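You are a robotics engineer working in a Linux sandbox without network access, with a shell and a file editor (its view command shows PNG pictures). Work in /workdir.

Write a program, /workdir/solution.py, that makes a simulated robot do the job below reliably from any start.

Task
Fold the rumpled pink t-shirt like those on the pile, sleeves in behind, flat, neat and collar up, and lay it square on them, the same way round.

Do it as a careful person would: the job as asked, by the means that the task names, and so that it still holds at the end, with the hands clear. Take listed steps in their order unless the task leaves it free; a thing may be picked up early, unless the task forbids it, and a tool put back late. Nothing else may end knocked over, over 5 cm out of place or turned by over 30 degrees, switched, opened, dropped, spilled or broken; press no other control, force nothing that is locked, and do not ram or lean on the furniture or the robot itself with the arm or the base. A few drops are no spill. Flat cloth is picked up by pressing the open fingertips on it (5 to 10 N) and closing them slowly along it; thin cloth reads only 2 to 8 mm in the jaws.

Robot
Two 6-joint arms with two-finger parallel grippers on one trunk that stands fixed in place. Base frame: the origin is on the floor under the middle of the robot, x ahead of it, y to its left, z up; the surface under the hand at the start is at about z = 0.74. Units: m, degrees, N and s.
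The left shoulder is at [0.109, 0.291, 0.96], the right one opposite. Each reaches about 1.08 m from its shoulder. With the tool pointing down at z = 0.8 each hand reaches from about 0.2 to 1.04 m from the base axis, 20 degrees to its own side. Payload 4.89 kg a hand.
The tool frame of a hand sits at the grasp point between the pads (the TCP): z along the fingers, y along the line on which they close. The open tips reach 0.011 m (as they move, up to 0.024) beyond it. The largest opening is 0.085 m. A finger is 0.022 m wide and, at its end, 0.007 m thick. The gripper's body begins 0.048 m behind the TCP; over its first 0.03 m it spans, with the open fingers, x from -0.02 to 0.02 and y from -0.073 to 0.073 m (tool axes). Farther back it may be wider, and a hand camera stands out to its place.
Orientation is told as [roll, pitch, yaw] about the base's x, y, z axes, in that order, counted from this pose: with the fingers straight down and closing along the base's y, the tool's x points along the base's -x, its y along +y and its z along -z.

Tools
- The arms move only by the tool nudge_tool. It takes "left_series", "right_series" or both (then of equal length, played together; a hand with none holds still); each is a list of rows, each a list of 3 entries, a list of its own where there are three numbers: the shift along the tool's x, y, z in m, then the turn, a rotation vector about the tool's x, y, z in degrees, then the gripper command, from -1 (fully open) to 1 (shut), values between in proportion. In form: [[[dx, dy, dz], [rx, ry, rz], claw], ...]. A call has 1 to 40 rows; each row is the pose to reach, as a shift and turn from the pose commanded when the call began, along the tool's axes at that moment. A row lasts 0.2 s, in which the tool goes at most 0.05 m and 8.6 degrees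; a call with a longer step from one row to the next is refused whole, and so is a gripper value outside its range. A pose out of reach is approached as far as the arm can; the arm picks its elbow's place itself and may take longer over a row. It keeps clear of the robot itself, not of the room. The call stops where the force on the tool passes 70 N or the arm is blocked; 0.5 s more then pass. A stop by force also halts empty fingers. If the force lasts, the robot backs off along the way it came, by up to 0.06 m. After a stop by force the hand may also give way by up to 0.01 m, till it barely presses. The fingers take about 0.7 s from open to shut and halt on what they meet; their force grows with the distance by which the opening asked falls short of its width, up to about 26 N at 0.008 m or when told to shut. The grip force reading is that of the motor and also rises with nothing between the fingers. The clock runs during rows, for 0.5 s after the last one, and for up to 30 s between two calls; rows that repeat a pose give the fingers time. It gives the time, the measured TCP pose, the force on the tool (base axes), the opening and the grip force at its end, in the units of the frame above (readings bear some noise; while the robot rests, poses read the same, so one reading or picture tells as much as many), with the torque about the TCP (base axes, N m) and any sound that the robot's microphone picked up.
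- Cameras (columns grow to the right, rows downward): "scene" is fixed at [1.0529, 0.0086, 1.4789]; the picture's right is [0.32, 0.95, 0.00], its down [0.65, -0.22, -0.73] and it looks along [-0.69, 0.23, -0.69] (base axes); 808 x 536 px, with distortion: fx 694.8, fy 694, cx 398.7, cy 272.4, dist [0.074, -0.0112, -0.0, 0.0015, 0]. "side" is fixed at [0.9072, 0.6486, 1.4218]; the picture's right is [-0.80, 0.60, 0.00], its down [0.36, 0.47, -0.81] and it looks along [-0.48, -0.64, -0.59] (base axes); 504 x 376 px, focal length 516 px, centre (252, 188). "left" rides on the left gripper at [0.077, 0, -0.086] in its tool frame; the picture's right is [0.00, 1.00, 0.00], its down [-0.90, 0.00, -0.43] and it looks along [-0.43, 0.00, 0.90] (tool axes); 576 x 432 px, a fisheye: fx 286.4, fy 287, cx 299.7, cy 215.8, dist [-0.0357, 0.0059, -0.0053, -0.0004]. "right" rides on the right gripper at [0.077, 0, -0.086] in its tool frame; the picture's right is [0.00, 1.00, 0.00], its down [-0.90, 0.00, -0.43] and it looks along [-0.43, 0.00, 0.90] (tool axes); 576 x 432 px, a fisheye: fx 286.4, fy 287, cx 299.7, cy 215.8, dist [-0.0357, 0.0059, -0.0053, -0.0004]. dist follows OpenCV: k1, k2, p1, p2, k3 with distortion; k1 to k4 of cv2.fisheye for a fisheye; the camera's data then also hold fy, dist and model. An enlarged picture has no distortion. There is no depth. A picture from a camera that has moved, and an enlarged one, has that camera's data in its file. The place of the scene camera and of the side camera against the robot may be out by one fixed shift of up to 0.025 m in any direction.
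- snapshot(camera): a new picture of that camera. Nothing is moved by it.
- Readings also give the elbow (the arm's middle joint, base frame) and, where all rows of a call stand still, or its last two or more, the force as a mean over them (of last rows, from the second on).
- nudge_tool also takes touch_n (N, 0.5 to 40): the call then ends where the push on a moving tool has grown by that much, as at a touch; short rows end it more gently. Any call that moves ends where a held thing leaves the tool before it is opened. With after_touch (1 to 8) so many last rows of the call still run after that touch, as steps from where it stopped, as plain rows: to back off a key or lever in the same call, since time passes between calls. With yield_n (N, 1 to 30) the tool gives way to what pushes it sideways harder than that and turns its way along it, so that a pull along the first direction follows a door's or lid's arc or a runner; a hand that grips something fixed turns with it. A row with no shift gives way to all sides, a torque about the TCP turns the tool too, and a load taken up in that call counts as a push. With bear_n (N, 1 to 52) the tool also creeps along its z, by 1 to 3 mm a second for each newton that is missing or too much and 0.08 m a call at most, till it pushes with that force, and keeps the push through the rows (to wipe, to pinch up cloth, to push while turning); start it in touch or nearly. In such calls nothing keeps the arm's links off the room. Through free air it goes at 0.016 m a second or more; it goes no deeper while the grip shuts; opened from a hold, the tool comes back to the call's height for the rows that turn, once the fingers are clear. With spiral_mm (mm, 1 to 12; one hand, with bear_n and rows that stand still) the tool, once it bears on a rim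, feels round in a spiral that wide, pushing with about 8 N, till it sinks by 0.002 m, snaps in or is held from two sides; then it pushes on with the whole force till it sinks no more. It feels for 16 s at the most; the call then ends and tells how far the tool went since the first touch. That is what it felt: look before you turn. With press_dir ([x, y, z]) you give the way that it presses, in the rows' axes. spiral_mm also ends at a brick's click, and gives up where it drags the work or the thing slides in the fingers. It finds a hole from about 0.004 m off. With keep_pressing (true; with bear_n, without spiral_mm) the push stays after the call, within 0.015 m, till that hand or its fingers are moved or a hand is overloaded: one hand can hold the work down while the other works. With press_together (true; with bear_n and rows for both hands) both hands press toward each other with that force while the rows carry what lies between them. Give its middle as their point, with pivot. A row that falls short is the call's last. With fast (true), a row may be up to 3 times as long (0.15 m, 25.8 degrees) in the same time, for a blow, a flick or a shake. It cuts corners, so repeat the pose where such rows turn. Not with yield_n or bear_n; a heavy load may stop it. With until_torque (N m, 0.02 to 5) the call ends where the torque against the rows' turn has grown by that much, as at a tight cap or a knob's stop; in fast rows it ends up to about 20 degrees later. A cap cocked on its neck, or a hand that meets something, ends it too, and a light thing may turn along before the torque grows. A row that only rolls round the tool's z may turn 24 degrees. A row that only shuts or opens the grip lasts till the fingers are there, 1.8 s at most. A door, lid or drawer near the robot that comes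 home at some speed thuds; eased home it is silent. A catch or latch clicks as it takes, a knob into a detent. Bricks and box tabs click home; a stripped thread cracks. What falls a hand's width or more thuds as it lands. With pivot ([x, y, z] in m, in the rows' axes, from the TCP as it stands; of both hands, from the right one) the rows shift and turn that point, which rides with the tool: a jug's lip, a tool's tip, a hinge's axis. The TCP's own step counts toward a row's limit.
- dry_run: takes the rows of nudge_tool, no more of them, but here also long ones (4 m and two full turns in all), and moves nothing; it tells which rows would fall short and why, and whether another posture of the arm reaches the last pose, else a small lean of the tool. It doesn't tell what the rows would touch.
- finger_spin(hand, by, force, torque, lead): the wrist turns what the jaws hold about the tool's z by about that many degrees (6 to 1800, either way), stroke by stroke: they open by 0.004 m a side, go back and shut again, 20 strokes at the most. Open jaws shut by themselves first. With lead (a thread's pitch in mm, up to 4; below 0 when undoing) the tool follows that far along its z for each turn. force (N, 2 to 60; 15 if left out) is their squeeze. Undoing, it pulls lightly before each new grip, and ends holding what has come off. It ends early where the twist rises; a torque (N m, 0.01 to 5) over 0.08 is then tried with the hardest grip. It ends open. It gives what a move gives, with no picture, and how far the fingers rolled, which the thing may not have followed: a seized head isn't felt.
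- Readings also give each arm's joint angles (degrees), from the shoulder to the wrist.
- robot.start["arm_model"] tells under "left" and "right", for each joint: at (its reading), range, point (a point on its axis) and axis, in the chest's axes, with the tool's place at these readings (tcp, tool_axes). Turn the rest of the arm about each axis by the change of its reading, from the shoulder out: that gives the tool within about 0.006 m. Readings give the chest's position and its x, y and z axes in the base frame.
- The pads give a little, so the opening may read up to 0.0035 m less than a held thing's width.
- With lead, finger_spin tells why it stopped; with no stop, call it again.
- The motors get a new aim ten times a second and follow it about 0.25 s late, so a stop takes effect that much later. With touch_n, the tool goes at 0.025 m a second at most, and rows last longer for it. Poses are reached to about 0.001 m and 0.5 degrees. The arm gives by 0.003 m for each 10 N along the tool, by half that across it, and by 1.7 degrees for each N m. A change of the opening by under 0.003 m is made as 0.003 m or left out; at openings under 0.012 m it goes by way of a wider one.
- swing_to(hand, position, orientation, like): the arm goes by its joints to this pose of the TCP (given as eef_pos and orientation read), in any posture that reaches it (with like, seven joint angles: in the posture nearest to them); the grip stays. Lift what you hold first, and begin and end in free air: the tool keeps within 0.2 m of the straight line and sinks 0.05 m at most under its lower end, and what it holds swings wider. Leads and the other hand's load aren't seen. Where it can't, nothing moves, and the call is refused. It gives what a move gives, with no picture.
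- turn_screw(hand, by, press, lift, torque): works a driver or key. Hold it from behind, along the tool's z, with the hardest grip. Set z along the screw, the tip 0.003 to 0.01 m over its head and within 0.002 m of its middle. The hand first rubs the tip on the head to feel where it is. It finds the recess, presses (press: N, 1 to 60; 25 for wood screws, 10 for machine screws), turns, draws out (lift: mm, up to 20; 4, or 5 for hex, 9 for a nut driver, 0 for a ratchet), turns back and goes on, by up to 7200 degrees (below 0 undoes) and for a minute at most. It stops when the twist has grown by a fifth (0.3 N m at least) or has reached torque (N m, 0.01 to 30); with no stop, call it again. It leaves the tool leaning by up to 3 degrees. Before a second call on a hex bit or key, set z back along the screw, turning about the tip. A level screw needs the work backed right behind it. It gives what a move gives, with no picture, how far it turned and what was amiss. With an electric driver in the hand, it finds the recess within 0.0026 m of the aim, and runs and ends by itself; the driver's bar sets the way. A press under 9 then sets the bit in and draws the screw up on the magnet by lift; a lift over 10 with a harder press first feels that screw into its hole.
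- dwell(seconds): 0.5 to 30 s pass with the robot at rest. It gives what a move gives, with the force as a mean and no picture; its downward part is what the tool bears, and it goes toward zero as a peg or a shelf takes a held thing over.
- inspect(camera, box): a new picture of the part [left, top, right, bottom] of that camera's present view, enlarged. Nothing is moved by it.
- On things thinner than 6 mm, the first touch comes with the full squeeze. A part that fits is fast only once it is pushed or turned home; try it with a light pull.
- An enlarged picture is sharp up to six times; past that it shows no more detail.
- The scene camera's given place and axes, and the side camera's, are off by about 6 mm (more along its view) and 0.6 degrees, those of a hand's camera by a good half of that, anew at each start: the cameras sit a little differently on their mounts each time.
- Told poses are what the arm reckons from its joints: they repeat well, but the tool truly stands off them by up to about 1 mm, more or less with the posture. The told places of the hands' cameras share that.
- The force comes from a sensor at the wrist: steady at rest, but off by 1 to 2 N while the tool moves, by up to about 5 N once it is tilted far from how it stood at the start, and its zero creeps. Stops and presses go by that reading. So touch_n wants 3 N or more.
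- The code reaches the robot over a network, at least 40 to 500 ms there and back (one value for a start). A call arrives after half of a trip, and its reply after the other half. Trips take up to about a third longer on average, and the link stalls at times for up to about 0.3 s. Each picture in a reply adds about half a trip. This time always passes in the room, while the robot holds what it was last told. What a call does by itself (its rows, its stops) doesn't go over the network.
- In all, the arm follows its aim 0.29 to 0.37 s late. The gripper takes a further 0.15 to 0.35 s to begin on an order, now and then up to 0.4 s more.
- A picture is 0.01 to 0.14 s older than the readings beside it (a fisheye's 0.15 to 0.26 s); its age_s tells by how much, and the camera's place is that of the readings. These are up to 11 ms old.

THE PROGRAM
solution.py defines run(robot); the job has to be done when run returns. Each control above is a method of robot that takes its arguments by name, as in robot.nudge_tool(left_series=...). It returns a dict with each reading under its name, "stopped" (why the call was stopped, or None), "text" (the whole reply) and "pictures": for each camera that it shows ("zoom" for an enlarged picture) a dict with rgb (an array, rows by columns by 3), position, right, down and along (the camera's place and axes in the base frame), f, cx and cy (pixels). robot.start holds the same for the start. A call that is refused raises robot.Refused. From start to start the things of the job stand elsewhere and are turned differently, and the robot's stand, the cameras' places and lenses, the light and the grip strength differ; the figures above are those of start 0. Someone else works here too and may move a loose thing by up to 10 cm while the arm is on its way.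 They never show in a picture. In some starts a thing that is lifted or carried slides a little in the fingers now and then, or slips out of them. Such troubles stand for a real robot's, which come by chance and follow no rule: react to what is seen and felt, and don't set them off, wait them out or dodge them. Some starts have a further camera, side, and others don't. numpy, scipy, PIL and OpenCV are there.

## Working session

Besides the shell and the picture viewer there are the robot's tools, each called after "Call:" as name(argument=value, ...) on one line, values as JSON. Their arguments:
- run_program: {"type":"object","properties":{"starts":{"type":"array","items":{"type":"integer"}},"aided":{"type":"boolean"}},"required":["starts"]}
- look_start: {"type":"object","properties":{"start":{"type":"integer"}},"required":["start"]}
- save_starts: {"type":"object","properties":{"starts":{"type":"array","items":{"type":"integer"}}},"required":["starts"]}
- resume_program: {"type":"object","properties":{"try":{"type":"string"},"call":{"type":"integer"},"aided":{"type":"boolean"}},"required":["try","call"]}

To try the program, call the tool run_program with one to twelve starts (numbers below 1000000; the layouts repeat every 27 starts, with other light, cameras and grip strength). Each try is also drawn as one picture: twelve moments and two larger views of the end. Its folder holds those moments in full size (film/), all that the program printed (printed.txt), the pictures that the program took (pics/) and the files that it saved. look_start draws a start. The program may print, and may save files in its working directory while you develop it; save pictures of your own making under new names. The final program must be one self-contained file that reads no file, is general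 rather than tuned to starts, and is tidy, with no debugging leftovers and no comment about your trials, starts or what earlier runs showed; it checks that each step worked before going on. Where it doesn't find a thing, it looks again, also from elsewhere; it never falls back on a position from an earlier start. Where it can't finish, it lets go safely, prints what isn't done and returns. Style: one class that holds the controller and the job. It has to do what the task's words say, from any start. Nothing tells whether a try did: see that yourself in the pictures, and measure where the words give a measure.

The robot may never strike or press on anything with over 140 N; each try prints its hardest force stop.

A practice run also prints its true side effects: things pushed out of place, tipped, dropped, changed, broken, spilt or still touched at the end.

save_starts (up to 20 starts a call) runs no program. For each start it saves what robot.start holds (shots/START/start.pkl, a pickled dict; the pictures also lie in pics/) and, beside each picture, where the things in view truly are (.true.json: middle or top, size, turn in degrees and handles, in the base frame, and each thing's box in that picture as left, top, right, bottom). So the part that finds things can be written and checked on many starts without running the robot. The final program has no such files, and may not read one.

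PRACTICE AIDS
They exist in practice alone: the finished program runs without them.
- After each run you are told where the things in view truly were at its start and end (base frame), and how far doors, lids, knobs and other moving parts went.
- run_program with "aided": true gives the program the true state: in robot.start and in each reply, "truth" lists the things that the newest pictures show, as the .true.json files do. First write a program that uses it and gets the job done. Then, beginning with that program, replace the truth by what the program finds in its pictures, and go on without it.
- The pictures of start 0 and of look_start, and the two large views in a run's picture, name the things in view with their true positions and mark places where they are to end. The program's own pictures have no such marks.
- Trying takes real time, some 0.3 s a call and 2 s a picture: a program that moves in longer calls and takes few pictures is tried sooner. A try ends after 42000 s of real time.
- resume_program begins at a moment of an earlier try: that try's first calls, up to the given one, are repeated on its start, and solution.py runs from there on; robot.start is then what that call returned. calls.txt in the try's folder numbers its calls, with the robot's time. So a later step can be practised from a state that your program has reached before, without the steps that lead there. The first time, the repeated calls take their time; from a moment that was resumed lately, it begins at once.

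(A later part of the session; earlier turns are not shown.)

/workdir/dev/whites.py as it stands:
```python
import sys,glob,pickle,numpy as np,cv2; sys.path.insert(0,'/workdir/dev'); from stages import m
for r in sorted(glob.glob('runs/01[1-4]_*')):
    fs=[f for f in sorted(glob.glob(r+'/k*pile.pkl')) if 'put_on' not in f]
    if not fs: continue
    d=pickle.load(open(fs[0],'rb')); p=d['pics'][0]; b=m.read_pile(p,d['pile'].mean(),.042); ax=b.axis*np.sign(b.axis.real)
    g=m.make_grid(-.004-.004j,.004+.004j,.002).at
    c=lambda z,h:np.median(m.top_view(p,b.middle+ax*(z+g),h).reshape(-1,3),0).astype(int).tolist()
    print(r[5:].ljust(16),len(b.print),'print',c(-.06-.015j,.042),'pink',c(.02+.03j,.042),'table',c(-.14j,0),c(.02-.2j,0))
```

Call:
run_program(starts=[220137,13210,547623,772750,38919,166684,958355,251551,18704,58617,923235,844966])

```text
start 220137: the program ran to its end; ended at 254 s after 140 calls; force stops 0; side effects: none; picture: runs/015_start220137/film.png
truly, at the start (base frame, m): pink t-shirt middle [0.663, -0.023, 0.77], its own corners (two of the hem, then the upper outer ends) [[0.628, -0.01, 0.741], [0.64, 0.047, 0.742], [0.62, 0.011, 0.763], [0.697, -0.024, 0.741]], the middle of its top edge [0.698, 0.039, 0.743], 21% lying open; folded pink t-shirt middle [0.624, 0.359, 0.771], turned -81.0 degrees; folded pink t-shirt middle [0.626, 0.356, 0.75], turned -83.0 degrees; star pane middle [0.797, 0.397, 0.798], turned 90.0 degrees; moon pane middle [0.883, 0.397, 0.798], turned 90.0 degrees; house pane middle [0.797, 0.513, 0.798], turned 90.0 degrees; pane rack middle [0.84, 0.455, 0.751], turned 90.0 degrees; tree pane middle [0.883, 0.513, 0.798], turned 90.0 degrees
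truly, at the end (base frame, m): pink t-shirt middle [0.621, 0.362, 0.796], its own corners (two of the hem, then the upper outer ends) [[0.697, 0.407, 0.796], [0.697, 0.316, 0.792], [0.678, 0.398, 0.801], [0.636, 0.324, 0.802]], the middle of its top edge [0.738, 0.386, 0.781], 28% lying open; folded pink t-shirt middle [0.623, 0.36, 0.771], turned -85.0 degrees; folded pink t-shirt middle [0.625, 0.356, 0.75], turned -84.0 degrees; star pane middle [0.797, 0.397, 0.798], turned 90.0 degrees; house pane middle [0.797, 0.513, 0.798], turned 90.0 degrees; moon pane middle [0.883, 0.397, 0.798], turned 90.0 degrees; pane rack middle [0.84, 0.455, 0.751], turned 90.0 degrees; tree pane middle [0.883, 0.513, 0.798], turned 90.0 degrees
The shirt lies folded on the pile.

start 13210: the program ran to its end; ended at 264 s after 140 calls; force stops 0; side effects: none; picture: runs/015_start13210/film.png
truly, at the start (base frame, m): pink t-shirt middle [0.676, 0.039, 0.77], its own corners (two of the hem, then the upper outer ends) [[0.649, 0.063, 0.741], [0.681, 0.113, 0.742], [0.649, 0.086, 0.763], [0.707, 0.025, 0.741]], the middle of its top edge [0.732, 0.084, 0.743], 21% lying open; folded pink t-shirt middle [0.628, 0.336, 0.771], turned -88.0 degrees; folded pink t-shirt middle [0.627, 0.328, 0.75], turned -91.0 degrees; star pane middle [0.797, 0.447, 0.798], turned 90.0 degrees; house pane middle [0.797, 0.563, 0.798], turned 90.0 degrees; moon pane middle [0.883, 0.447, 0.798], turned 90.0 degrees; pane rack middle [0.84, 0.505, 0.751], turned 90.0 degrees
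truly, at the end (base frame, m): pink t-shirt middle [0.618, 0.335, 0.795], its own corners (two of the hem, then the upper outer ends) [[0.713, 0.374, 0.788], [0.687, 0.282, 0.795], [0.646, 0.375, 0.803], [0.658, 0.28, 0.791]], the middle of its top edge [0.738, 0.332, 0.783], 28% lying open; folded pink t-shirt middle [0.628, 0.336, 0.771], turned -89.0 degrees; folded pink t-shirt middle [0.627, 0.328, 0.75], turned -91.0 degrees; star pane middle [0.797, 0.447, 0.798], turned 90.0 degrees; moon pane middle [0.883, 0.447, 0.798], turned 90.0 degrees; house pane middle [0.797, 0.563, 0.798], turned 90.0 degrees; pane rack middle [0.84, 0.505, 0.751], turned 90.0 degrees
The shirt lies folded on the pile.

start 547623: the program ran to its end; ended at 293 s after 140 calls; force stops 0; side effects: none; picture: runs/015_start547623/film.png
truly, at the start (base frame, m): pink t-shirt middle [0.446, -0.036, 0.77], its own corners (two of the hem, then the upper outer ends) [[0.414, -0.018, 0.741], [0.434, 0.037, 0.742], [0.408, 0.004, 0.763], [0.479, -0.042, 0.741]], the middle of its top edge [0.49, 0.02, 0.743], 21% lying open; folded pink t-shirt middle [0.477, 0.326, 0.771], turned -85.0 degrees; folded pink t-shirt middle [0.479, 0.32, 0.75], turned -87.0 degrees; star pane middle [0.647, 0.397, 0.798], turned 90.0 degrees; moon pane middle [0.733, 0.397, 0.798], turned 90.0 degrees; house pane middle [0.647, 0.513, 0.798], turned 90.0 degrees; pane rack middle [0.69, 0.455, 0.751], turned 90.0 degrees; tree pane middle [0.733, 0.513, 0.798], turned 90.0 degrees
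truly, at the end (base frame, m): pink t-shirt middle [0.48, 0.338, 0.795], its own corners (two of the hem, then the upper outer ends) [[0.549, 0.398, 0.791], [0.559, 0.306, 0.787], [0.513, 0.36, 0.791], [0.506, 0.292, 0.79]], the middle of its top edge [0.601, 0.35, 0.774], 30% lying open; folded pink t-shirt middle [0.477, 0.338, 0.771], turned -86.0 degrees; folded pink t-shirt middle [0.48, 0.331, 0.75], turned -89.0 degrees; star pane middle [0.647, 0.397, 0.798], turned 90.0 degrees; house pane middle [0.647, 0.513, 0.798], turned 90.0 degrees; moon pane middle [0.733, 0.397, 0.798], turned 90.0 degrees; pane rack middle [0.69, 0.455, 0.751], turned 90.0 degrees; tree pane middle [0.733, 0.513, 0.798], turned 90.0 degrees
The shirt lies folded on the pile.

start 772750: the program ran to its end; ended at 265 s after 140 calls; force stops 0; side effects: none; picture: runs/015_start772750/film.png
truly, at the start (base frame, m): pink t-shirt middle [0.751, 0.152, 0.77], its own corners (two of the hem, then the upper outer ends) [[0.715, 0.159, 0.741], [0.716, 0.218, 0.742], [0.702, 0.178, 0.763], [0.784, 0.157, 0.741]], the middle of its top edge [0.775, 0.22, 0.743], 21% lying open; folded pink t-shirt middle [0.728, 0.432, 0.771], turned -89.0 degrees; folded pink t-shirt middle [0.727, 0.424, 0.75], turned -92.0 degrees; star pane middle [0.897, 0.547, 0.798], turned 90.0 degrees; house pane middle [0.897, 0.663, 0.798], turned 90.0 degrees
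truly, at the end (base frame, m): pink t-shirt middle [0.715, 0.434, 0.793], its own corners (two of the hem, then the upper outer ends) [[0.842, 0.496, 0.783], [0.824, 0.405, 0.792], [0.745, 0.48, 0.8], [0.71, 0.391, 0.79]], the middle of its top edge [0.818, 0.455, 0.794], 27% lying open; folded pink t-shirt middle [0.728, 0.432, 0.771], turned -89.0 degrees; folded pink t-shirt middle [0.727, 0.424, 0.75], turned -92.0 degrees; star pane middle [0.897, 0.547, 0.798], turned 90.0 degrees; moon pane middle [0.983, 0.547, 0.798], turned 90.0 degrees; house pane middle [0.897, 0.663, 0.798], turned 90.0 degrees; pane rack middle [0.94, 0.605, 0.751], turned 90.0 degrees; tree pane middle [0.983, 0.663, 0.798], turned 90.0 degrees
The shirt lies folded on the pile.

start 38919: the program ran to its end; ended at 287 s after 140 calls; force stops 0; side effects: none; picture: runs/015_start38919/film.png
truly, at the start (base frame, m): pink t-shirt middle [0.602, 0.146, 0.77], its own corners (two of the hem, then the upper outer ends) [[0.566, 0.144, 0.741], [0.553, 0.201, 0.742], [0.549, 0.16, 0.763], [0.634, 0.159, 0.741]], the middle of its top edge [0.61, 0.218, 0.742], 21% lying open; folded pink t-shirt middle [0.615, 0.458, 0.771], turned -75.0 degrees; folded pink t-shirt middle [0.617, 0.456, 0.75], turned -78.0 degrees; star pane middle [0.797, 0.547, 0.798], turned 90.0 degrees; moon pane middle [0.883, 0.547, 0.798], turned 90.0 degrees; house pane middle [0.797, 0.663, 0.798], turned 90.0 degrees; pane rack middle [0.84, 0.605, 0.751], turned 90.0 degrees; tree pane middle [0.883, 0.663, 0.798], turned 90.0 degrees
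truly, at the end (base frame, m): pink t-shirt middle [0.603, 0.464, 0.794], its own corners (two of the hem, then the upper outer ends) [[0.701, 0.536, 0.783], [0.695, 0.429, 0.791], [0.631, 0.507, 0.795], [0.633, 0.434, 0.791]], the middle of its top edge [0.72, 0.474, 0.783], 29% lying open; folded pink t-shirt middle [0.614, 0.462, 0.771], turned -83.0 degrees; folded pink t-shirt middle [0.615, 0.459, 0.75], turned -82.0 degrees; star pane middle [0.797, 0.547, 0.798], turned 90.0 degrees; moon pane middle [0.883, 0.547, 0.798], turned 90.0 degrees; house pane middle [0.797, 0.663, 0.798], turned 90.0 degrees; pane rack middle [0.84, 0.605, 0.751], turned 90.0 degrees; tree pane middle [0.883, 0.663, 0.798], turned 90.0 degrees
The shirt lies folded on the pile.

start 166684: the program ran to its end; ended at 255 s after 140 calls; force stops 0; side effects: none; picture: runs/015_start166684/film.png
truly, at the start (base frame, m): pink t-shirt middle [0.617, 0.163, 0.77], its own corners (two of the hem, then the upper outer ends) [[0.587, 0.183, 0.741], [0.61, 0.237, 0.742], [0.582, 0.206, 0.763], [0.65, 0.155, 0.741]], the middle of its top edge [0.665, 0.217, 0.743], 21% lying open; folded pink t-shirt middle [0.665, 0.411, 0.771], turned -90.0 degrees; folded pink t-shirt middle [0.664, 0.401, 0.75], turned -93.0 degrees
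truly, at the end (base frame, m): pink t-shirt middle [0.655, 0.415, 0.795], its own corners (two of the hem, then the upper outer ends) [[0.761, 0.473, 0.788], [0.741, 0.37, 0.792], [0.695, 0.462, 0.802], [0.67, 0.374, 0.79]], the middle of its top edge [0.768, 0.419, 0.783], 28% lying open; folded pink t-shirt middle [0.665, 0.411, 0.771], turned -90.0 degrees; folded pink t-shirt middle [0.664, 0.401, 0.75], turned -93.0 degrees; star pane middle [0.847, 0.497, 0.798], turned 90.0 degrees; moon pane middle [0.933, 0.497, 0.798], turned 90.0 degrees; house pane middle [0.847, 0.613, 0.798], turned 90.0 degrees; pane rack middle [0.89, 0.555, 0.751], turned 90.0 degrees; tree pane middle [0.933, 0.613, 0.798], turned 90.0 degrees
The shirt lies folded on the pile.

start 958355: the program ran to its end; ended at 274 s after 152 calls; force stops 0; side effects: none; picture: runs/015_start958355/film.png
truly, at the start (base frame, m): pink t-shirt middle [0.634, -0.103, 0.77], its own corners (two of the hem, then the upper outer ends) [[0.597, -0.106, 0.741], [0.582, -0.05, 0.742], [0.58, -0.091, 0.763], [0.665, -0.089, 0.741]], the middle of its top edge [0.639, -0.031, 0.743], 21% lying open; folded pink t-shirt middle [0.657, 0.19, 0.771], turned -96.0 degrees; folded pink t-shirt middle [0.655, 0.177, 0.75], turned -99.0 degrees; star pane middle [0.847, 0.297, 0.798], turned 90.0 degrees; moon pane middle [0.933, 0.297, 0.798], turned 90.0 degrees; house pane middle [0.847, 0.413, 0.798], turned 90.0 degrees; pane rack middle [0.89, 0.355, 0.751], turned 90.0 degrees
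truly, at the end (base frame, m): pink t-shirt middle [0.65, 0.198, 0.797], its own corners (two of the hem, then the upper outer ends) [[0.739, 0.252, 0.783], [0.722, 0.138, 0.786], [0.693, 0.245, 0.81], [0.686, 0.157, 0.793]], the middle of its top edge [0.764, 0.187, 0.783], 27% lying open; folded pink t-shirt middle [0.657, 0.19, 0.771], turned -96.0 degrees; folded pink t-shirt middle [0.655, 0.177, 0.75], turned -99.0 degrees; star pane middle [0.847, 0.297, 0.798], turned 90.0 degrees; moon pane middle [0.933, 0.297, 0.798], turned 90.0 degrees; house pane middle [0.847, 0.413, 0.798], turned 90.0 degrees; pane rack middle [0.89, 0.355, 0.751], turned 90.0 degrees; tree pane middle [0.933, 0.413, 0.798], turned 90.0 degrees
solution.py:1234: RuntimeWarning: Mean of empty slice.
  note("beyond %.3f creases %d area %.2f" % (beyond, creases, len(after.print) / max(1, len(before.print))), np.round((after.print.mean() - before.print.mean()) / before.axis, 3))  #dev
  ret = ret.dtype.type(ret / rcount)
The shirt lies folded on the pile.

start 251551: the program ran to its end; ended at 252 s after 141 calls; force stops 0; side effects: none; picture: runs/015_start251551/film.png
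truly, at the start (base frame, m): pink t-shirt middle [0.637, 0.212, 0.77], its own corners (two of the hem, then the upper outer ends) [[0.602, 0.223, 0.741], [0.61, 0.281, 0.742], [0.592, 0.243, 0.763], [0.671, 0.212, 0.741]], the middle of its top edge [0.669, 0.276, 0.743], 21% lying open; folded pink t-shirt middle [0.652, 0.492, 0.771], turned -87.0 degrees; folded pink t-shirt middle [0.653, 0.485, 0.75], turned -89.0 degrees; star pane middle [0.847, 0.547, 0.798], turned 90.0 degrees
truly, at the end (base frame, m): pink t-shirt middle [0.648, 0.488, 0.794], its own corners (two of the hem, then the upper outer ends) [[0.741, 0.534, 0.787], [0.731, 0.457, 0.795], [0.696, 0.53, 0.804], [0.666, 0.445, 0.791]], the middle of its top edge [0.763, 0.495, 0.786], 28% lying open; folded pink t-shirt middle [0.652, 0.492, 0.771], turned -87.0 degrees; folded pink t-shirt middle [0.653, 0.485, 0.75], turned -89.0 degrees; star pane middle [0.847, 0.547, 0.798], turned 90.0 degrees; house pane middle [0.847, 0.663, 0.798], turned 90.0 degrees; moon pane middle [0.933, 0.547, 0.798], turned 90.0 degrees; pane rack middle [0.89, 0.605, 0.751], turned 90.0 degrees; tree pane middle [0.933, 0.663, 0.798], turned 90.0 degrees
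The shirt lies folded on the pile.

start 18704: the program ran to its end; ended at 315 s after 140 calls; force stops 0; side effects: none; picture: runs/015_start18704/film.png
truly, at the start (base frame, m): pink t-shirt middle [0.605, 0.137, 0.77], its own corners (two of the hem, then the upper outer ends) [[0.575, 0.158, 0.741], [0.601, 0.211, 0.742], [0.572, 0.181, 0.763], [0.638, 0.128, 0.741]], the middle of its top edge [0.655, 0.188, 0.743], 21% lying open; folded pink t-shirt middle [0.632, 0.52, 0.771], turned -94.0 degrees; folded pink t-shirt middle [0.63, 0.509, 0.75], turned -96.0 degrees; star pane middle [0.797, 0.547, 0.798], turned 90.0 degrees; house pane middle [0.797, 0.663, 0.798], turned 90.0 degrees; moon pane middle [0.883, 0.547, 0.798], turned 90.0 degrees; pane rack middle [0.84, 0.605, 0.751], turned 90.0 degrees; tree pane middle [0.883, 0.663, 0.798], turned 90.0 degrees; leaflet middle [0.546, 0.87, 0.873], turned 90.0 degrees
truly, at the end (base frame, m): pink t-shirt middle [0.63, 0.523, 0.795], its own corners (two of the hem, then the upper outer ends) [[0.725, 0.566, 0.792], [0.698, 0.464, 0.784], [0.674, 0.573, 0.806], [0.65, 0.472, 0.795]], the middle of its top edge [0.748, 0.519, 0.781], 27% lying open; folded pink t-shirt middle [0.632, 0.52, 0.771], turned -94.0 degrees; star pane middle [0.797, 0.547, 0.798], turned 90.0 degrees; folded pink t-shirt middle [0.63, 0.509, 0.75], turned -96.0 degrees; house pane middle [0.797, 0.663, 0.798], turned 90.0 degrees; moon pane middle [0.883, 0.547, 0.798], turned 90.0 degrees; pane rack middle [0.84, 0.605, 0.751], turned 90.0 degrees; tree pane middle [0.883, 0.663, 0.798], turned 90.0 degrees
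The shirt lies folded on the pile.

start 58617: the program ran to its end; ended at 250 s after 139 calls; force stops 0; side effects: none; picture: runs/015_start58617/film.png
truly, at the start (base frame, m): pink t-shirt middle [0.562, 0.148, 0.77], its own corners (two of the hem, then the upper outer ends) [[0.533, 0.171, 0.741], [0.562, 0.222, 0.742], [0.531, 0.193, 0.763], [0.594, 0.137, 0.741]], the middle of its top edge [0.615, 0.196, 0.742], 21% lying open; folded pink t-shirt middle [0.6, 0.517, 0.771], turned -88.0 degrees; folded pink t-shirt middle [0.599, 0.509, 0.75], turned -91.0 degrees; star pane middle [0.797, 0.547, 0.798], turned 90.0 degrees; house pane middle [0.797, 0.663, 0.798], turned 90.0 degrees; moon pane middle [0.883, 0.547, 0.798], turned 90.0 degrees; pane rack middle [0.84, 0.605, 0.751], turned 90.0 degrees; tree pane middle [0.883, 0.663, 0.798], turned 90.0 degrees; leaflet middle [0.546, 0.87, 0.873], turned 90.0 degrees
truly, at the end (base frame, m): pink t-shirt middle [0.591, 0.53, 0.794], its own corners (two of the hem, then the upper outer ends) [[0.69, 0.57, 0.788], [0.693, 0.488, 0.79], [0.622, 0.577, 0.798], [0.599, 0.548, 0.79]], the middle of its top edge [0.703, 0.545, 0.783], 27% lying open; folded pink t-shirt middle [0.6, 0.517, 0.771], turned -88.0 degrees; folded pink t-shirt middle [0.599, 0.509, 0.75], turned -91.0 degrees; star pane middle [0.797, 0.547, 0.798], turned 90.0 degrees; house pane middle [0.797, 0.663, 0.798], turned 90.0 degrees; moon pane middle [0.883, 0.547, 0.798], turned 90.0 degrees; pane rack middle [0.84, 0.605, 0.751], turned 90.0 degrees; tree pane middle [0.883, 0.663, 0.798], turned 90.0 degrees
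The shirt lies folded on the pile.

start 923235: the program ran to its end; ended at 248 s after 140 calls; force stops 0; side effects: none; picture: runs/015_start923235/film.png
truly, at the start (base frame, m): pink t-shirt middle [0.651, 0.125, 0.77], its own corners (two of the hem, then the upper outer ends) [[0.624, 0.149, 0.741], [0.656, 0.199, 0.742], [0.624, 0.172, 0.763], [0.682, 0.111, 0.741]], the middle of its top edge [0.707, 0.17, 0.743], 21% lying open; folded pink t-shirt middle [0.596, 0.478, 0.771], turned -82.0 degrees; folded pink t-shirt middle [0.598, 0.475, 0.75], turned -85.0 degrees; star pane middle [0.797, 0.547, 0.798], turned 90.0 degrees
truly, at the end (base frame, m): pink t-shirt middle [0.588, 0.483, 0.796], its own corners (two of the hem, then the upper outer ends) [[0.666, 0.511, 0.785], [0.647, 0.469, 0.79], [0.64, 0.508, 0.811], [0.636, 0.509, 0.788]], the middle of its top edge [0.711, 0.49, 0.783], 28% lying open; folded pink t-shirt middle [0.596, 0.478, 0.771], turned -82.0 degrees; folded pink t-shirt middle [0.598, 0.475, 0.75], turned -85.0 degrees; star pane middle [0.797, 0.547, 0.798], turned 90.0 degrees; house pane middle [0.797, 0.663, 0.798], turned 90.0 degrees; moon pane middle [0.883, 0.547, 0.798], turned 90.0 degrees; pane rack middle [0.84, 0.605, 0.751], turned 90.0 degrees; tree pane middle [0.883, 0.663, 0.798], turned 90.0 degrees
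The shirt lies folded on the pile.

start 844966: the program ran to its end; ended at 296 s after 165 calls; force stops 0; side effects: none; picture: runs/015_start844966/film.png
truly, at the start (base frame, m): pink t-shirt middle [0.712, 0.229, 0.77], its own corners (two of the hem, then the upper outer ends) [[0.676, 0.232, 0.741], [0.672, 0.291, 0.742], [0.662, 0.25, 0.763], [0.746, 0.236, 0.741]], the middle of its top edge [0.731, 0.298, 0.743], 21% lying open; folded pink t-shirt middle [0.668, 0.578, 0.771], turned -78.0 degrees; folded pink t-shirt middle [0.67, 0.576, 0.75], turned -81.0 degrees; star pane middle [0.847, 0.597, 0.798], turned 90.0 degrees; house pane middle [0.847, 0.713, 0.798], turned 90.0 degrees; moon pane middle [0.933, 0.597, 0.798], turned 90.0 degrees
truly, at the end (base frame, m): pink t-shirt middle [0.659, 0.573, 0.795], its own corners (two of the hem, then the upper outer ends) [[0.739, 0.599, 0.805], [0.759, 0.576, 0.79], [0.699, 0.62, 0.802], [0.691, 0.547, 0.797]], the middle of its top edge [0.758, 0.591, 0.786], 25% lying open; folded pink t-shirt middle [0.668, 0.578, 0.771], turned -78.0 degrees; folded pink t-shirt middle [0.67, 0.576, 0.75], turned -81.0 degrees; star pane middle [0.847, 0.597, 0.798], turned 90.0 degrees; house pane middle [0.847, 0.713, 0.798], turned 90.0 degrees; moon pane middle [0.933, 0.597, 0.798], turned 90.0 degrees; pane rack middle [0.89, 0.655, 0.751], turned 90.0 degrees; tree pane middle [0.933, 0.713, 0.798], turned 90.0 degrees
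The shirt lies folded on the pile.
```

```bash
cd /workdir; export OMP_NUM_THREADS=1 OPENBLAS_NUM_THREADS=1; cat dev/fin2.py; for r in runs/015_*; do echo "== $r"; grep -E "packet \(|beyond|   hands|FAILED|TEXT|pile top|late|^pile " $r/log.txt | cut -c1-170; done
```

```text
"""Final piles of unaided runs: the last pile picture, in the frame of the pile as seen before; the picture before beside it."""
import sys,glob,pickle,numpy as np,cv2; sys.path.insert(0,'/workdir/dev'); from mont import mont; from stages import m
ims=[]
for r in sys.argv[1:]:
    fs=[f for f in sorted(glob.glob(r+'/k*pile.pkl')) if 'put_on' not in f]; d=[pickle.load(open(f,'rb')) for f in fs]
    for k in range(0,len(d)-2,3):
        b=m.read_pile(d[k]['pics'][0],d[k]['pile'].mean(),.042); g=m.make_grid(-.16-.14j,.16+.14j,.001)
        im=m.top_view(d[k+2]['pics'][0],b.middle+b.axis*(g.at+.004),.055).copy()
        for e,col in ((0,(0,255,0)),(15,(255,255,0)),(25,(255,0,0))): cv2.rectangle(im,(140-94-e,160-114-e),(140+94+e,160+114+e),col,1)
        im=im[::-1,::-1,::-1].copy(); cv2.putText(im,r.split('start')[1],(2,14),0,.5,(0,255,255)); ims.append(im)
mont([ims[i:i+5] for i in range(0,len(ims),5)],'/workdir/pics/a.png',400)
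== runs/015_start13210
   late 1 [0.0149, 0.0227, 0.011]
pile (0.1851+0.6109j) axis 0.0 1275 0
pile (0.1914+0.6139j) axis 1.2 1094 0
pile top 0.0391 error (-0.0025-0.0028j)
packet (0.2132+0.2539j) axis 3.2 size 0.218 0.184 extent 0.220 0.190
   hands 2 lean 45 [45. 45.] short 0.000 skew -0.008j
pile (0.1865+0.6091j) axis -1.2 1140 36
beyond 0.007 creases 36 area 0.89 (0.008+0.008j)
== runs/015_start166684
pile (0.1733+0.6386j) axis 0.0 1347 0
pile (0.1821+0.6348j) axis 0.0 1424 0
pile top 0.0402 error (-0.0052+0.0001j)
packet (0.22+0.2511j) axis 3.2 size 0.227 0.190 extent 0.229 0.195
   hands 2 lean 45 [45. 45.] short 0.000 skew (-0.003-0.006j)
pile (0.1731+0.6428j) axis 0.0 1318 0
beyond 0.009 creases 0 area 0.98 (0.005+0.006j)
== runs/015_start18704
pile (0.1832+0.6938j) axis -3.6 1248 0
pile (0.1967+0.6942j) axis -3.6 1232 0
pile top 0.0404 error (-0.0066-0.003j)
packet (0.2213+0.256j) axis 5.7 size 0.210 0.179 extent 0.213 0.185
   hands 2 lean 45 [45. 45.] short 0.000 skew (-0.001-0.005j)
pile (0.1916+0.6947j) axis -3.3 1158 0
beyond 0.013 creases 0 area 0.93 (0.017+0.007j)
== runs/015_start220137
pile (0.18+0.6875j) axis 6.1 1132 0
pile (0.1837+0.6964j) axis 4.9 885 0
pile top 0.0396 error -0.0052j
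packet (0.2185+0.3198j) axis 2.7 size 0.214 0.176 extent 0.216 0.186
   hands 2 lean 45 [45. 45.] short 0.000 skew (0.002+0j)
pile (0.1838+0.6861j) axis 9.2 1036 0
beyond 0.009 creases 0 area 0.92 (0.015+0.003j)
== runs/015_start251551
      TEXT left hand out of reach, approached as far as the arm can: row 7 (row 7: the arm would meet the other arm; short by 0.003 m and 0.0 degrees)
pile (0.1546+0.6736j) axis 4.7 1233 0
pile (0.1556+0.6697j) axis 4.7 1191 0
pile top 0.0391 error (-0.0013+0.0017j)
packet (0.2226+0.2651j) axis -1.1 size 0.216 0.192 extent 0.217 0.197
   hands 2 lean 45 [45. 45.] short 0.000 skew (-0.001-0.007j)
pile (0.1637+0.6689j) axis 0.0 1130 29
beyond 0.017 creases 0 area 0.92 (0.011-0.005j)
== runs/015_start38919
pile (0.1678+0.6361j) axis 7.1 1612 0
pile (0.1715+0.6447j) axis 7.3 1531 0
pile top 0.0408 error (-0.0001-0.0051j)
packet (0.2156+0.2446j) axis 1.8 size 0.221 0.190 extent 0.224 0.199
   hands 2 lean 45 [45. 45.] short 0.000 skew -0.007j
pile (0.1681+0.6416j) axis 3.4 1592 54
beyond 0.006 creases 5 area 0.99 (0.008+0.007j)
== runs/015_start547623
   late 1 [0.0142, 0.014, 0.0072]
pile (0.1776+0.6615j) axis 2.9 1286 0
pile (0.1828+0.6571j) axis 3.7 1344 0
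pile top 0.0403 error (-0.0035+0.0011j)
packet (0.3175+0.2788j) axis 5.3 size 0.220 0.184 extent 0.222 0.192
   hands 2 lean 45 [24. 45.] short 0.000 skew (-0.002-0.005j)
pile (0.1889+0.6665j) axis 0.0 1292 15
beyond 0.017 creases 0 area 1.00 (0.026+0.008j)
== runs/015_start58617
pile (0.1487+0.7006j) axis 2.1 1273 0
pile (0.1643+0.7001j) axis 3.0 1261 0
pile top 0.0407 error (-0.0079-0.0029j)
packet (0.2127+0.2614j) axis 3.8 size 0.218 0.177 extent 0.221 0.184
   hands 2 lean 45 [44. 45.] short 0.000 skew (-0.006-0.008j)
pile (0.1498+0.705j) axis 2.6 1191 17
beyond 0.009 creases 8 area 0.94 (0.006+0.012j)
== runs/015_start772750
   late None [0.0122, 0.0135, 0.0208]
pile (0.1862+0.6087j) axis 0.0 1309 0
pile (0.198+0.6114j) axis 1.2 1268 0
pile top 0.0392 error (-0.0053-0.0038j)
packet (0.2096+0.2477j) axis 4.6 size 0.227 0.185 extent 0.229 0.190
   hands 2 lean 45 [45. 45.] short 0.000 skew (-0.003-0.008j)
pile (0.1881+0.6158j) axis 0.0 1185 57
beyond 0.010 creases 0 area 0.91 (-0.012+0.007j)
== runs/015_start844966
pile (0.1727+0.7j) axis 11.3 1150 0
pile (0.1737+0.6955j) axis 12.0 1190 0
pile top 0.0382 error (-0.0014+0.002j)
packet (0.2122+0.2815j) axis 0.9 size 0.227 0.174 extent 0.230 0.186
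   hands 1 lean 45 [45.  8.] short 0.000 skew -0.003j
pile (0.1696+0.6945j) axis 15.1 1103 0
beyond 0.003 creases 0 area 0.96 (-0-0.009j)
== runs/015_start923235
   late 0 [0.0136, 0.0083, 0.015]
pile (0.147+0.6544j) axis 7.3 1253 0
pile (0.1525+0.6563j) axis 7.4 1280 0
pile top 0.0402 error (-0.0024-0.0021j)
packet (0.236+0.2742j) axis -4.5 size 0.224 0.165 extent 0.229 0.184
   hands 2 lean 45 [43. 45.] short 0.000 skew (-0.002-0.001j)
pile (0.1487+0.657j) axis 4.1 1302 19
beyond 0.013 creases 0 area 1.04 (0.015-0.002j)
== runs/015_start958355
pile (0.1595+0.6176j) axis -6.1 0 0
pile (0.1702+0.6221j) axis -4.5 0 0
pile top 0.0402 error (-0.0044-0.0045j)
packet (0.22+0.2476j) axis -2.1 size 0.220 0.174 extent 0.224 0.182
   hands 2 lean 45 [45. 45.] short 0.000 skew -0.006j
pile (0.1628+0.6251j) axis -8.0 887 16
beyond 0.009 creases 0 area 887.00 (nan+nanj)
```

```bash
cd /workdir && export OMP_NUM_THREADS=1 OPENBLAS_NUM_THREADS=1; python3 dev/fin2.py runs/015_*; cat dev/reg2.py
```

```text
import sys,glob,pickle,re,json,types,numpy as np; sys.path.insert(0,'/workdir/dev'); from stages import m
END={1081:(.652+.566j,.758+.566j),2083:(.654+.178j,.754+.181j),3336:(.727+.466j,.839+.466j),5411:(.402+.198j,.508+.245j),9009:(.425+.224j,.541+.245j),12172:(.34+.349j,.451+.356j),27003:(.456+.304j,.579+.285j),63320:(.378+.318j,.506+.326j),135016:(.801+.271j,.876+.189j),269973:(.59+.523j,.698+.531j),540008:(.616+.516j,.72+.526j),810050:(.654+.521j,.77+.525j)}
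for n,(c,nk) in END.items():
    r='runs/014_start%d'%n; T=[t for f in glob.glob('shots/%d/pics/*.true.json'%(n%27)) for t in json.load(open(f))['things'] if t['name'].startswith('folded') and t['centre'][2]>.76][0]
    pc,ax=complex(*T['centre'][:2]),m.along(T['yaw']+90); log=open(r+'/log.txt').read()
    d=pickle.load(open(sorted(glob.glob(r+'/k*pile.pkl'))[0],'rb')); R=m.plane(d['axes'][:,0]); W=lambda z:m.plane(d['origin'])+z*R
    seg=log[:log.rindex('   hands')]; P=[complex(x) for x in re.findall(r'^pile \((\S+)\)',seg,re.M)][-2:]
    e=complex(re.findall(r'error (\S+)',seg)[-1]); f=lambda z:'(%3d %3d)'%(round(1000*z.real),round(1000*z.imag))
    tail=log[log.rindex('   hands'):].split('\n'); pin=[l for l in seg.split('\n') if 'lift_packet' in l]
    print(str(n).ljust(7),'raw',f((W(P[0])-pc)/ax),'turned',f((W(P[1])-pc)/ax),'corr',f((W(P[0]-e)-pc)/ax),'centre',f((c-pc)/ax),'neck',f((nk-pc)/ax),re.findall(r'size \S+ \S+',seg)[-1],tail[0][9:],re.findall(r'w(\S+)',pin[-1]), [t.split()[5] for l in tail[1:3] for t in l.split('|')[1:]])
```

View /workdir/pics/a.png

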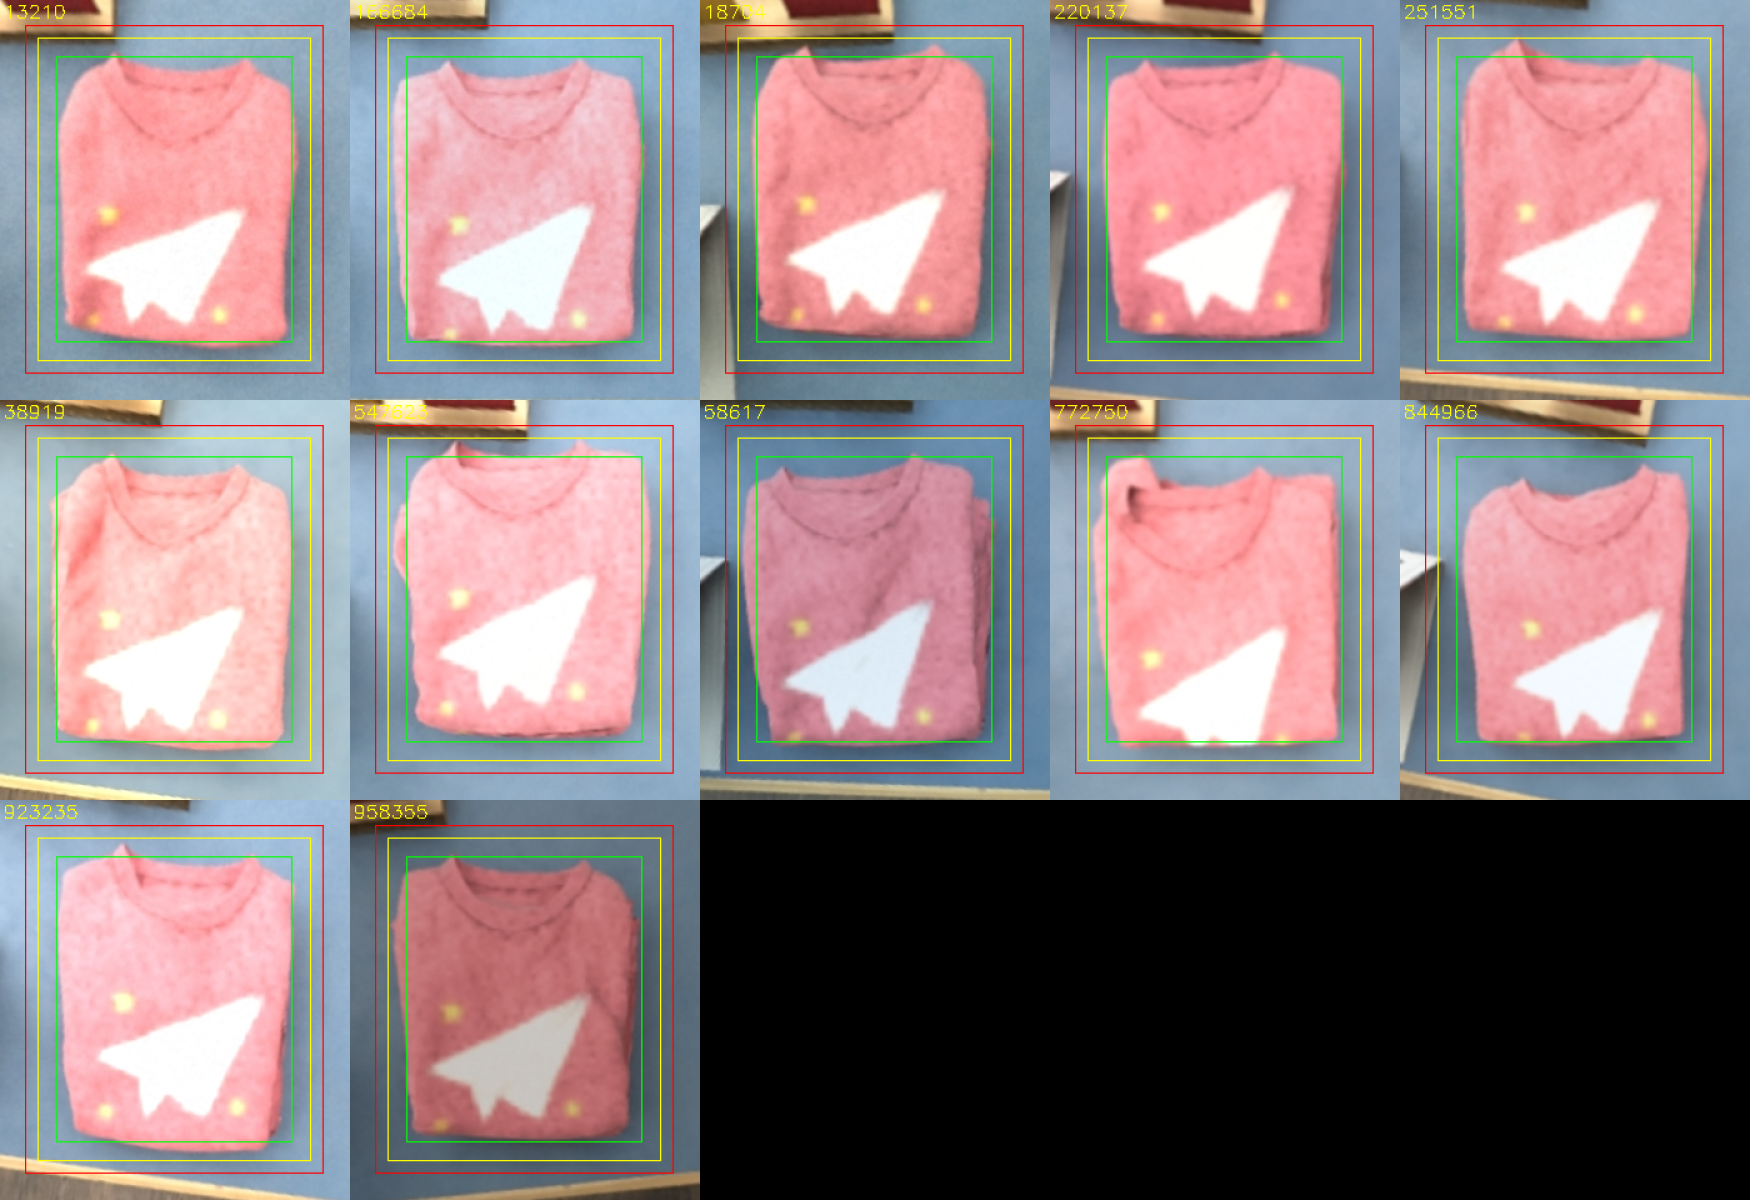

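```bash
cd /workdir && export OMP_NUM_THREADS=1 OPENBLAS_NUM_THREADS=1; sed -i 's/01\[1-4\]_/01[5]_/' dev/whites.py; python3 dev/whites.py; grep -E "fits|keep|FAILED|flaws" runs/015_start958355/log.txt | cut -c1-150; for n in 38919 547623; do echo == $n; grep -E "^table|F-?[0-9]{2}|F-?[4-9]|PILE" runs/015_start$n/log.txt | cut -c1-190; done
```

```text
015_start13210   1275 print [255, 255, 255] pink [255, 183, 184] table [148, 172, 193] [142, 170, 192]
015_start166684  1347 print [250, 254, 254] pink [250, 197, 208] table [147, 180, 209] [141, 176, 208]
015_start18704   1248 print [255, 255, 254] pink [254, 171, 174] table [127, 160, 179] [128, 163, 185]
015_start220137  1132 print [255, 255, 255] pink [255, 165, 175] table [127, 152, 179] [124, 154, 182]
015_start251551  1233 print [255, 255, 255] pink [255, 170, 175] table [136, 162, 185] [137, 165, 188]
015_start38919   1612 print [255, 255, 255] pink [255, 222, 216] table [186, 213, 226] [183, 209, 221]
015_start547623  1286 print [254, 252, 250] pink [255, 195, 201] table [158, 186, 212] [155, 185, 213]
015_start58617   1273 print [215, 229, 239] pink [207, 139, 155] table [95, 130, 161] [95, 133, 164]
015_start772750  1309 print [255, 255, 255] pink [255, 185, 188] table [148, 173, 195] [147, 173, 195]
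015_start844966  1150 print [244, 251, 255] pink [245, 167, 175] table [128, 153, 176] [125, 153, 178]
015_start923235  1253 print [255, 255, 255] pink [254, 182, 191] table [142, 168, 194] [141, 168, 194]
015_start958355  0 print [188, 184, 180] pink [186, 109, 112] table [84, 102, 116] [84, 103, 117]
  keep k00_lay_flat None 
   fits [] area 0.032 print 0 []
  keep k01_tip None 
  keep k02_tip None 
  keep k03_lay_flat None 
   fits [33.4, 10.3, 5.0] area 0.074 print 0 [None]
  keep k04_lay_flat None 
   fits [18.2, 11.8, 8.4] area 0.121 print 1122 [None, 'top']
  keep k05_lay_flat None 
   fits [7.1, 6.2, 5.7] area 0.143 print 924 [None, 'top', 'top']
  keep k06_lift_by_hem None 
  keep k07_lay_flat None 
   fits [8.9, 6.8, 6.5] area 0.144 print 0 [None, 'top', 'top', 'hem']
  keep k08_lay_flat None 
   fits [7.2, 6.7, 6.5] area 0.147 print 0 [None, 'top', 'top', 'hem', 'top']
   flaws [0.41, 0.34, 0.59, 0.27, 0.22, -0.25, 0.59, 0.11, 0.47, -1.26]
  keep k09_crease None 
  keep k10_fold_side None 
  keep k11_crease None 
  keep k12_fold_side None 
  keep k13_pile None 
  keep k14_pile None 
  keep k15_put_on_pile None 
  keep k16_crease None 
  keep k17_pile None 
== 38919
table [ 0.444 -0.18   0.74 ] 0.0 heap (0.148+0.329j) pile (0.159+0.622j) span 0.516 near 0.012 mid 0.258
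take_heap/pinch        t=28.2 r=141 n=10 | 0.119 0.429 0.005 -72 0 0 F5 w9.2 | 0.250 0.061 0.447 8 -4 0 F0 w85.2 dev[0, 0, 0, 0] room 0.034#12  
funnel/pinch           t=53.0 r=2386 n=9 | 0.167 0.492 0.002 -74 0 0 F6 w3.2 | 0.192 0.060 0.116 51 1 0 F-0 w3.6 dev[0, 0, 0, 0] room 0.011#11  
take_edge/pinch        t=80.7 r=3029 n=9 | 0.157 0.484 0.002 -32 -1 0 F3 w2.4 | 0.335 0.237 0.002 98 0 0 F4 w2.9 dev[0, 0, 0, 0] room 0.008#11  
take_edge/pinch        t=106.8 r=3589 n=9 | 0.429 0.356 0.002 -45 0 0 F3 w2.9 | 0.418 0.073 0.002 43 0 0 F5 w2.4 dev[0, 0, 0, 0] room 0.049#17  
take_edge/pinch        t=132.0 r=4110 n=9 | 0.040 0.062 0.002 -45 1 0 F6 w1.9 | 0.335 0.055 0.002 31 0 0 F3 w2.9 dev[0, 0, 0, 0] room 0.049#5  
lift_by_hem/spread     t=143.8 r=4526 n=16 | 0.420 0.407 0.003 -134 14 -11 F4 w1.9 | 0.421 0.109 0.004 -65 -12 -6 F0 w2.9 dev[0, 0, 6, 15] room 0.009#12  
take_edge/pinch        t=157.1 r=4763 n=9 | 0.080 0.407 0.002 -113 0 0 F5 w2.4 | 0.079 0.097 0.002 115 0 0 F4 w2.4 dev[0, 0, 0, 0] room 0.049#5  
fold_side/pinch        t=183.8 r=5341 n=9 | 0.124 0.025 0.002 7 0 0 F4 w1.6 | 0.416 0.119 0.002 3 0 0 F3 w2.4 dev[0, 0, 0, 0] room 0.015#24  
fold_side/pinch        t=204.2 r=5784 n=9 | 0.413 0.398 0.002 3 0 0 F4 w2.9 | 0.099 0.460 0.002 28 1 0 F2 w1.9 dev[0, 0, 0, 0] room 0.013#23  
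lift_packet/pinch      t=252.9 r=6747 n=9 | 0.181 0.314 0.005 92 5 15 F9 w6.7 | 0.184 0.172 0.002 92 30 15 F2 w6.5 dev[0, 0, 0, 0] room 0.018#24 off 0.004 
== 547623
table [ 0.296 -0.32   0.74 ] 0.0 heap (0.151+0.296j) pile (0.175+0.649j) span 0.552 near 0.104 mid 0.292
take_heap/pinch        t=29.1 r=166 n=10 | 0.174 0.397 0.005 -106 0 0 F4 w8.4 | 0.358 0.098 0.445 8 -6 0 F0 w85.1 dev[0, 0, 0, 0] room 0.051#5  
funnel/pinch           t=41.4 r=769 n=9 | 0.283 0.492 0.113 -46 1 0 F-0 w8.1 | 0.314 0.171 0.002 116 0 0 F6 w3.9 dev[0, 0, 0, 0] room 0.049#17  
take_edge/pinch        t=79.4 r=1918 n=9 | 0.257 0.499 0.002 -26 0 0 F5 w2.0 | 0.440 0.268 0.002 105 0 1 F5 w2.5 dev[0, 0, 0, 0] room 0.013#11  
take_edge/pinch        t=102.8 r=2344 n=9 | 0.533 0.415 0.002 -46 0 0 F5 w2.5 | 0.524 0.115 0.002 38 0 0 F6 w2.0 dev[0, 0, 0, 0] room 0.049#17  
take_edge/pinch        t=130.1 r=2923 n=9 | 0.439 0.419 0.002 -46 0 0 F5 w2.0 | 0.134 0.429 0.002 41 0 0 F5 w2.8 dev[0, 0, 0, 0] room 0.049#5  
take_edge/pinch        t=154.6 r=3460 n=9 | 0.169 0.429 0.002 -108 0 0 F4 w2.5 | 0.183 0.127 0.002 130 0 0 F8 w2.8 dev[0, 0, 0, 0] room 0.049#5  
fold_side/pinch        t=182.7 r=3972 n=9 | 0.227 0.060 0.002 -174 -5 0 F3 w2.0 | 0.509 0.160 0.002 5 -2 0 F4 w2.0 dev[0, 0, 0, 0] room 0.012#24  
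fold_side/pinch        t=205.3 r=4593 n=9 | 0.499 0.436 0.002 5 0 0 F4 w2.0 | 0.192 0.496 0.002 19 0 0 F4 w2.0 dev[0, 0, 0, 0] room 0.012#23  
fold_half/pinch        t=226.8 r=5172 n=9 | 0.512 0.352 0.003 -40 0 -5 F5 w3.1 | 0.514 0.244 0.003 49 0 5 F4 w3.1 dev[0, 0, 0, 0] room 0.011#24  
lift_packet/pinch      t=257.5 r=5670 n=9 | 0.281 0.344 0.004 95 4 15 F9 w5.6 | 0.292 0.208 0.003 95 31 15 F9 w5.9 dev[0, 0, 0, 0] room 0.015#24 off 0.005 
```

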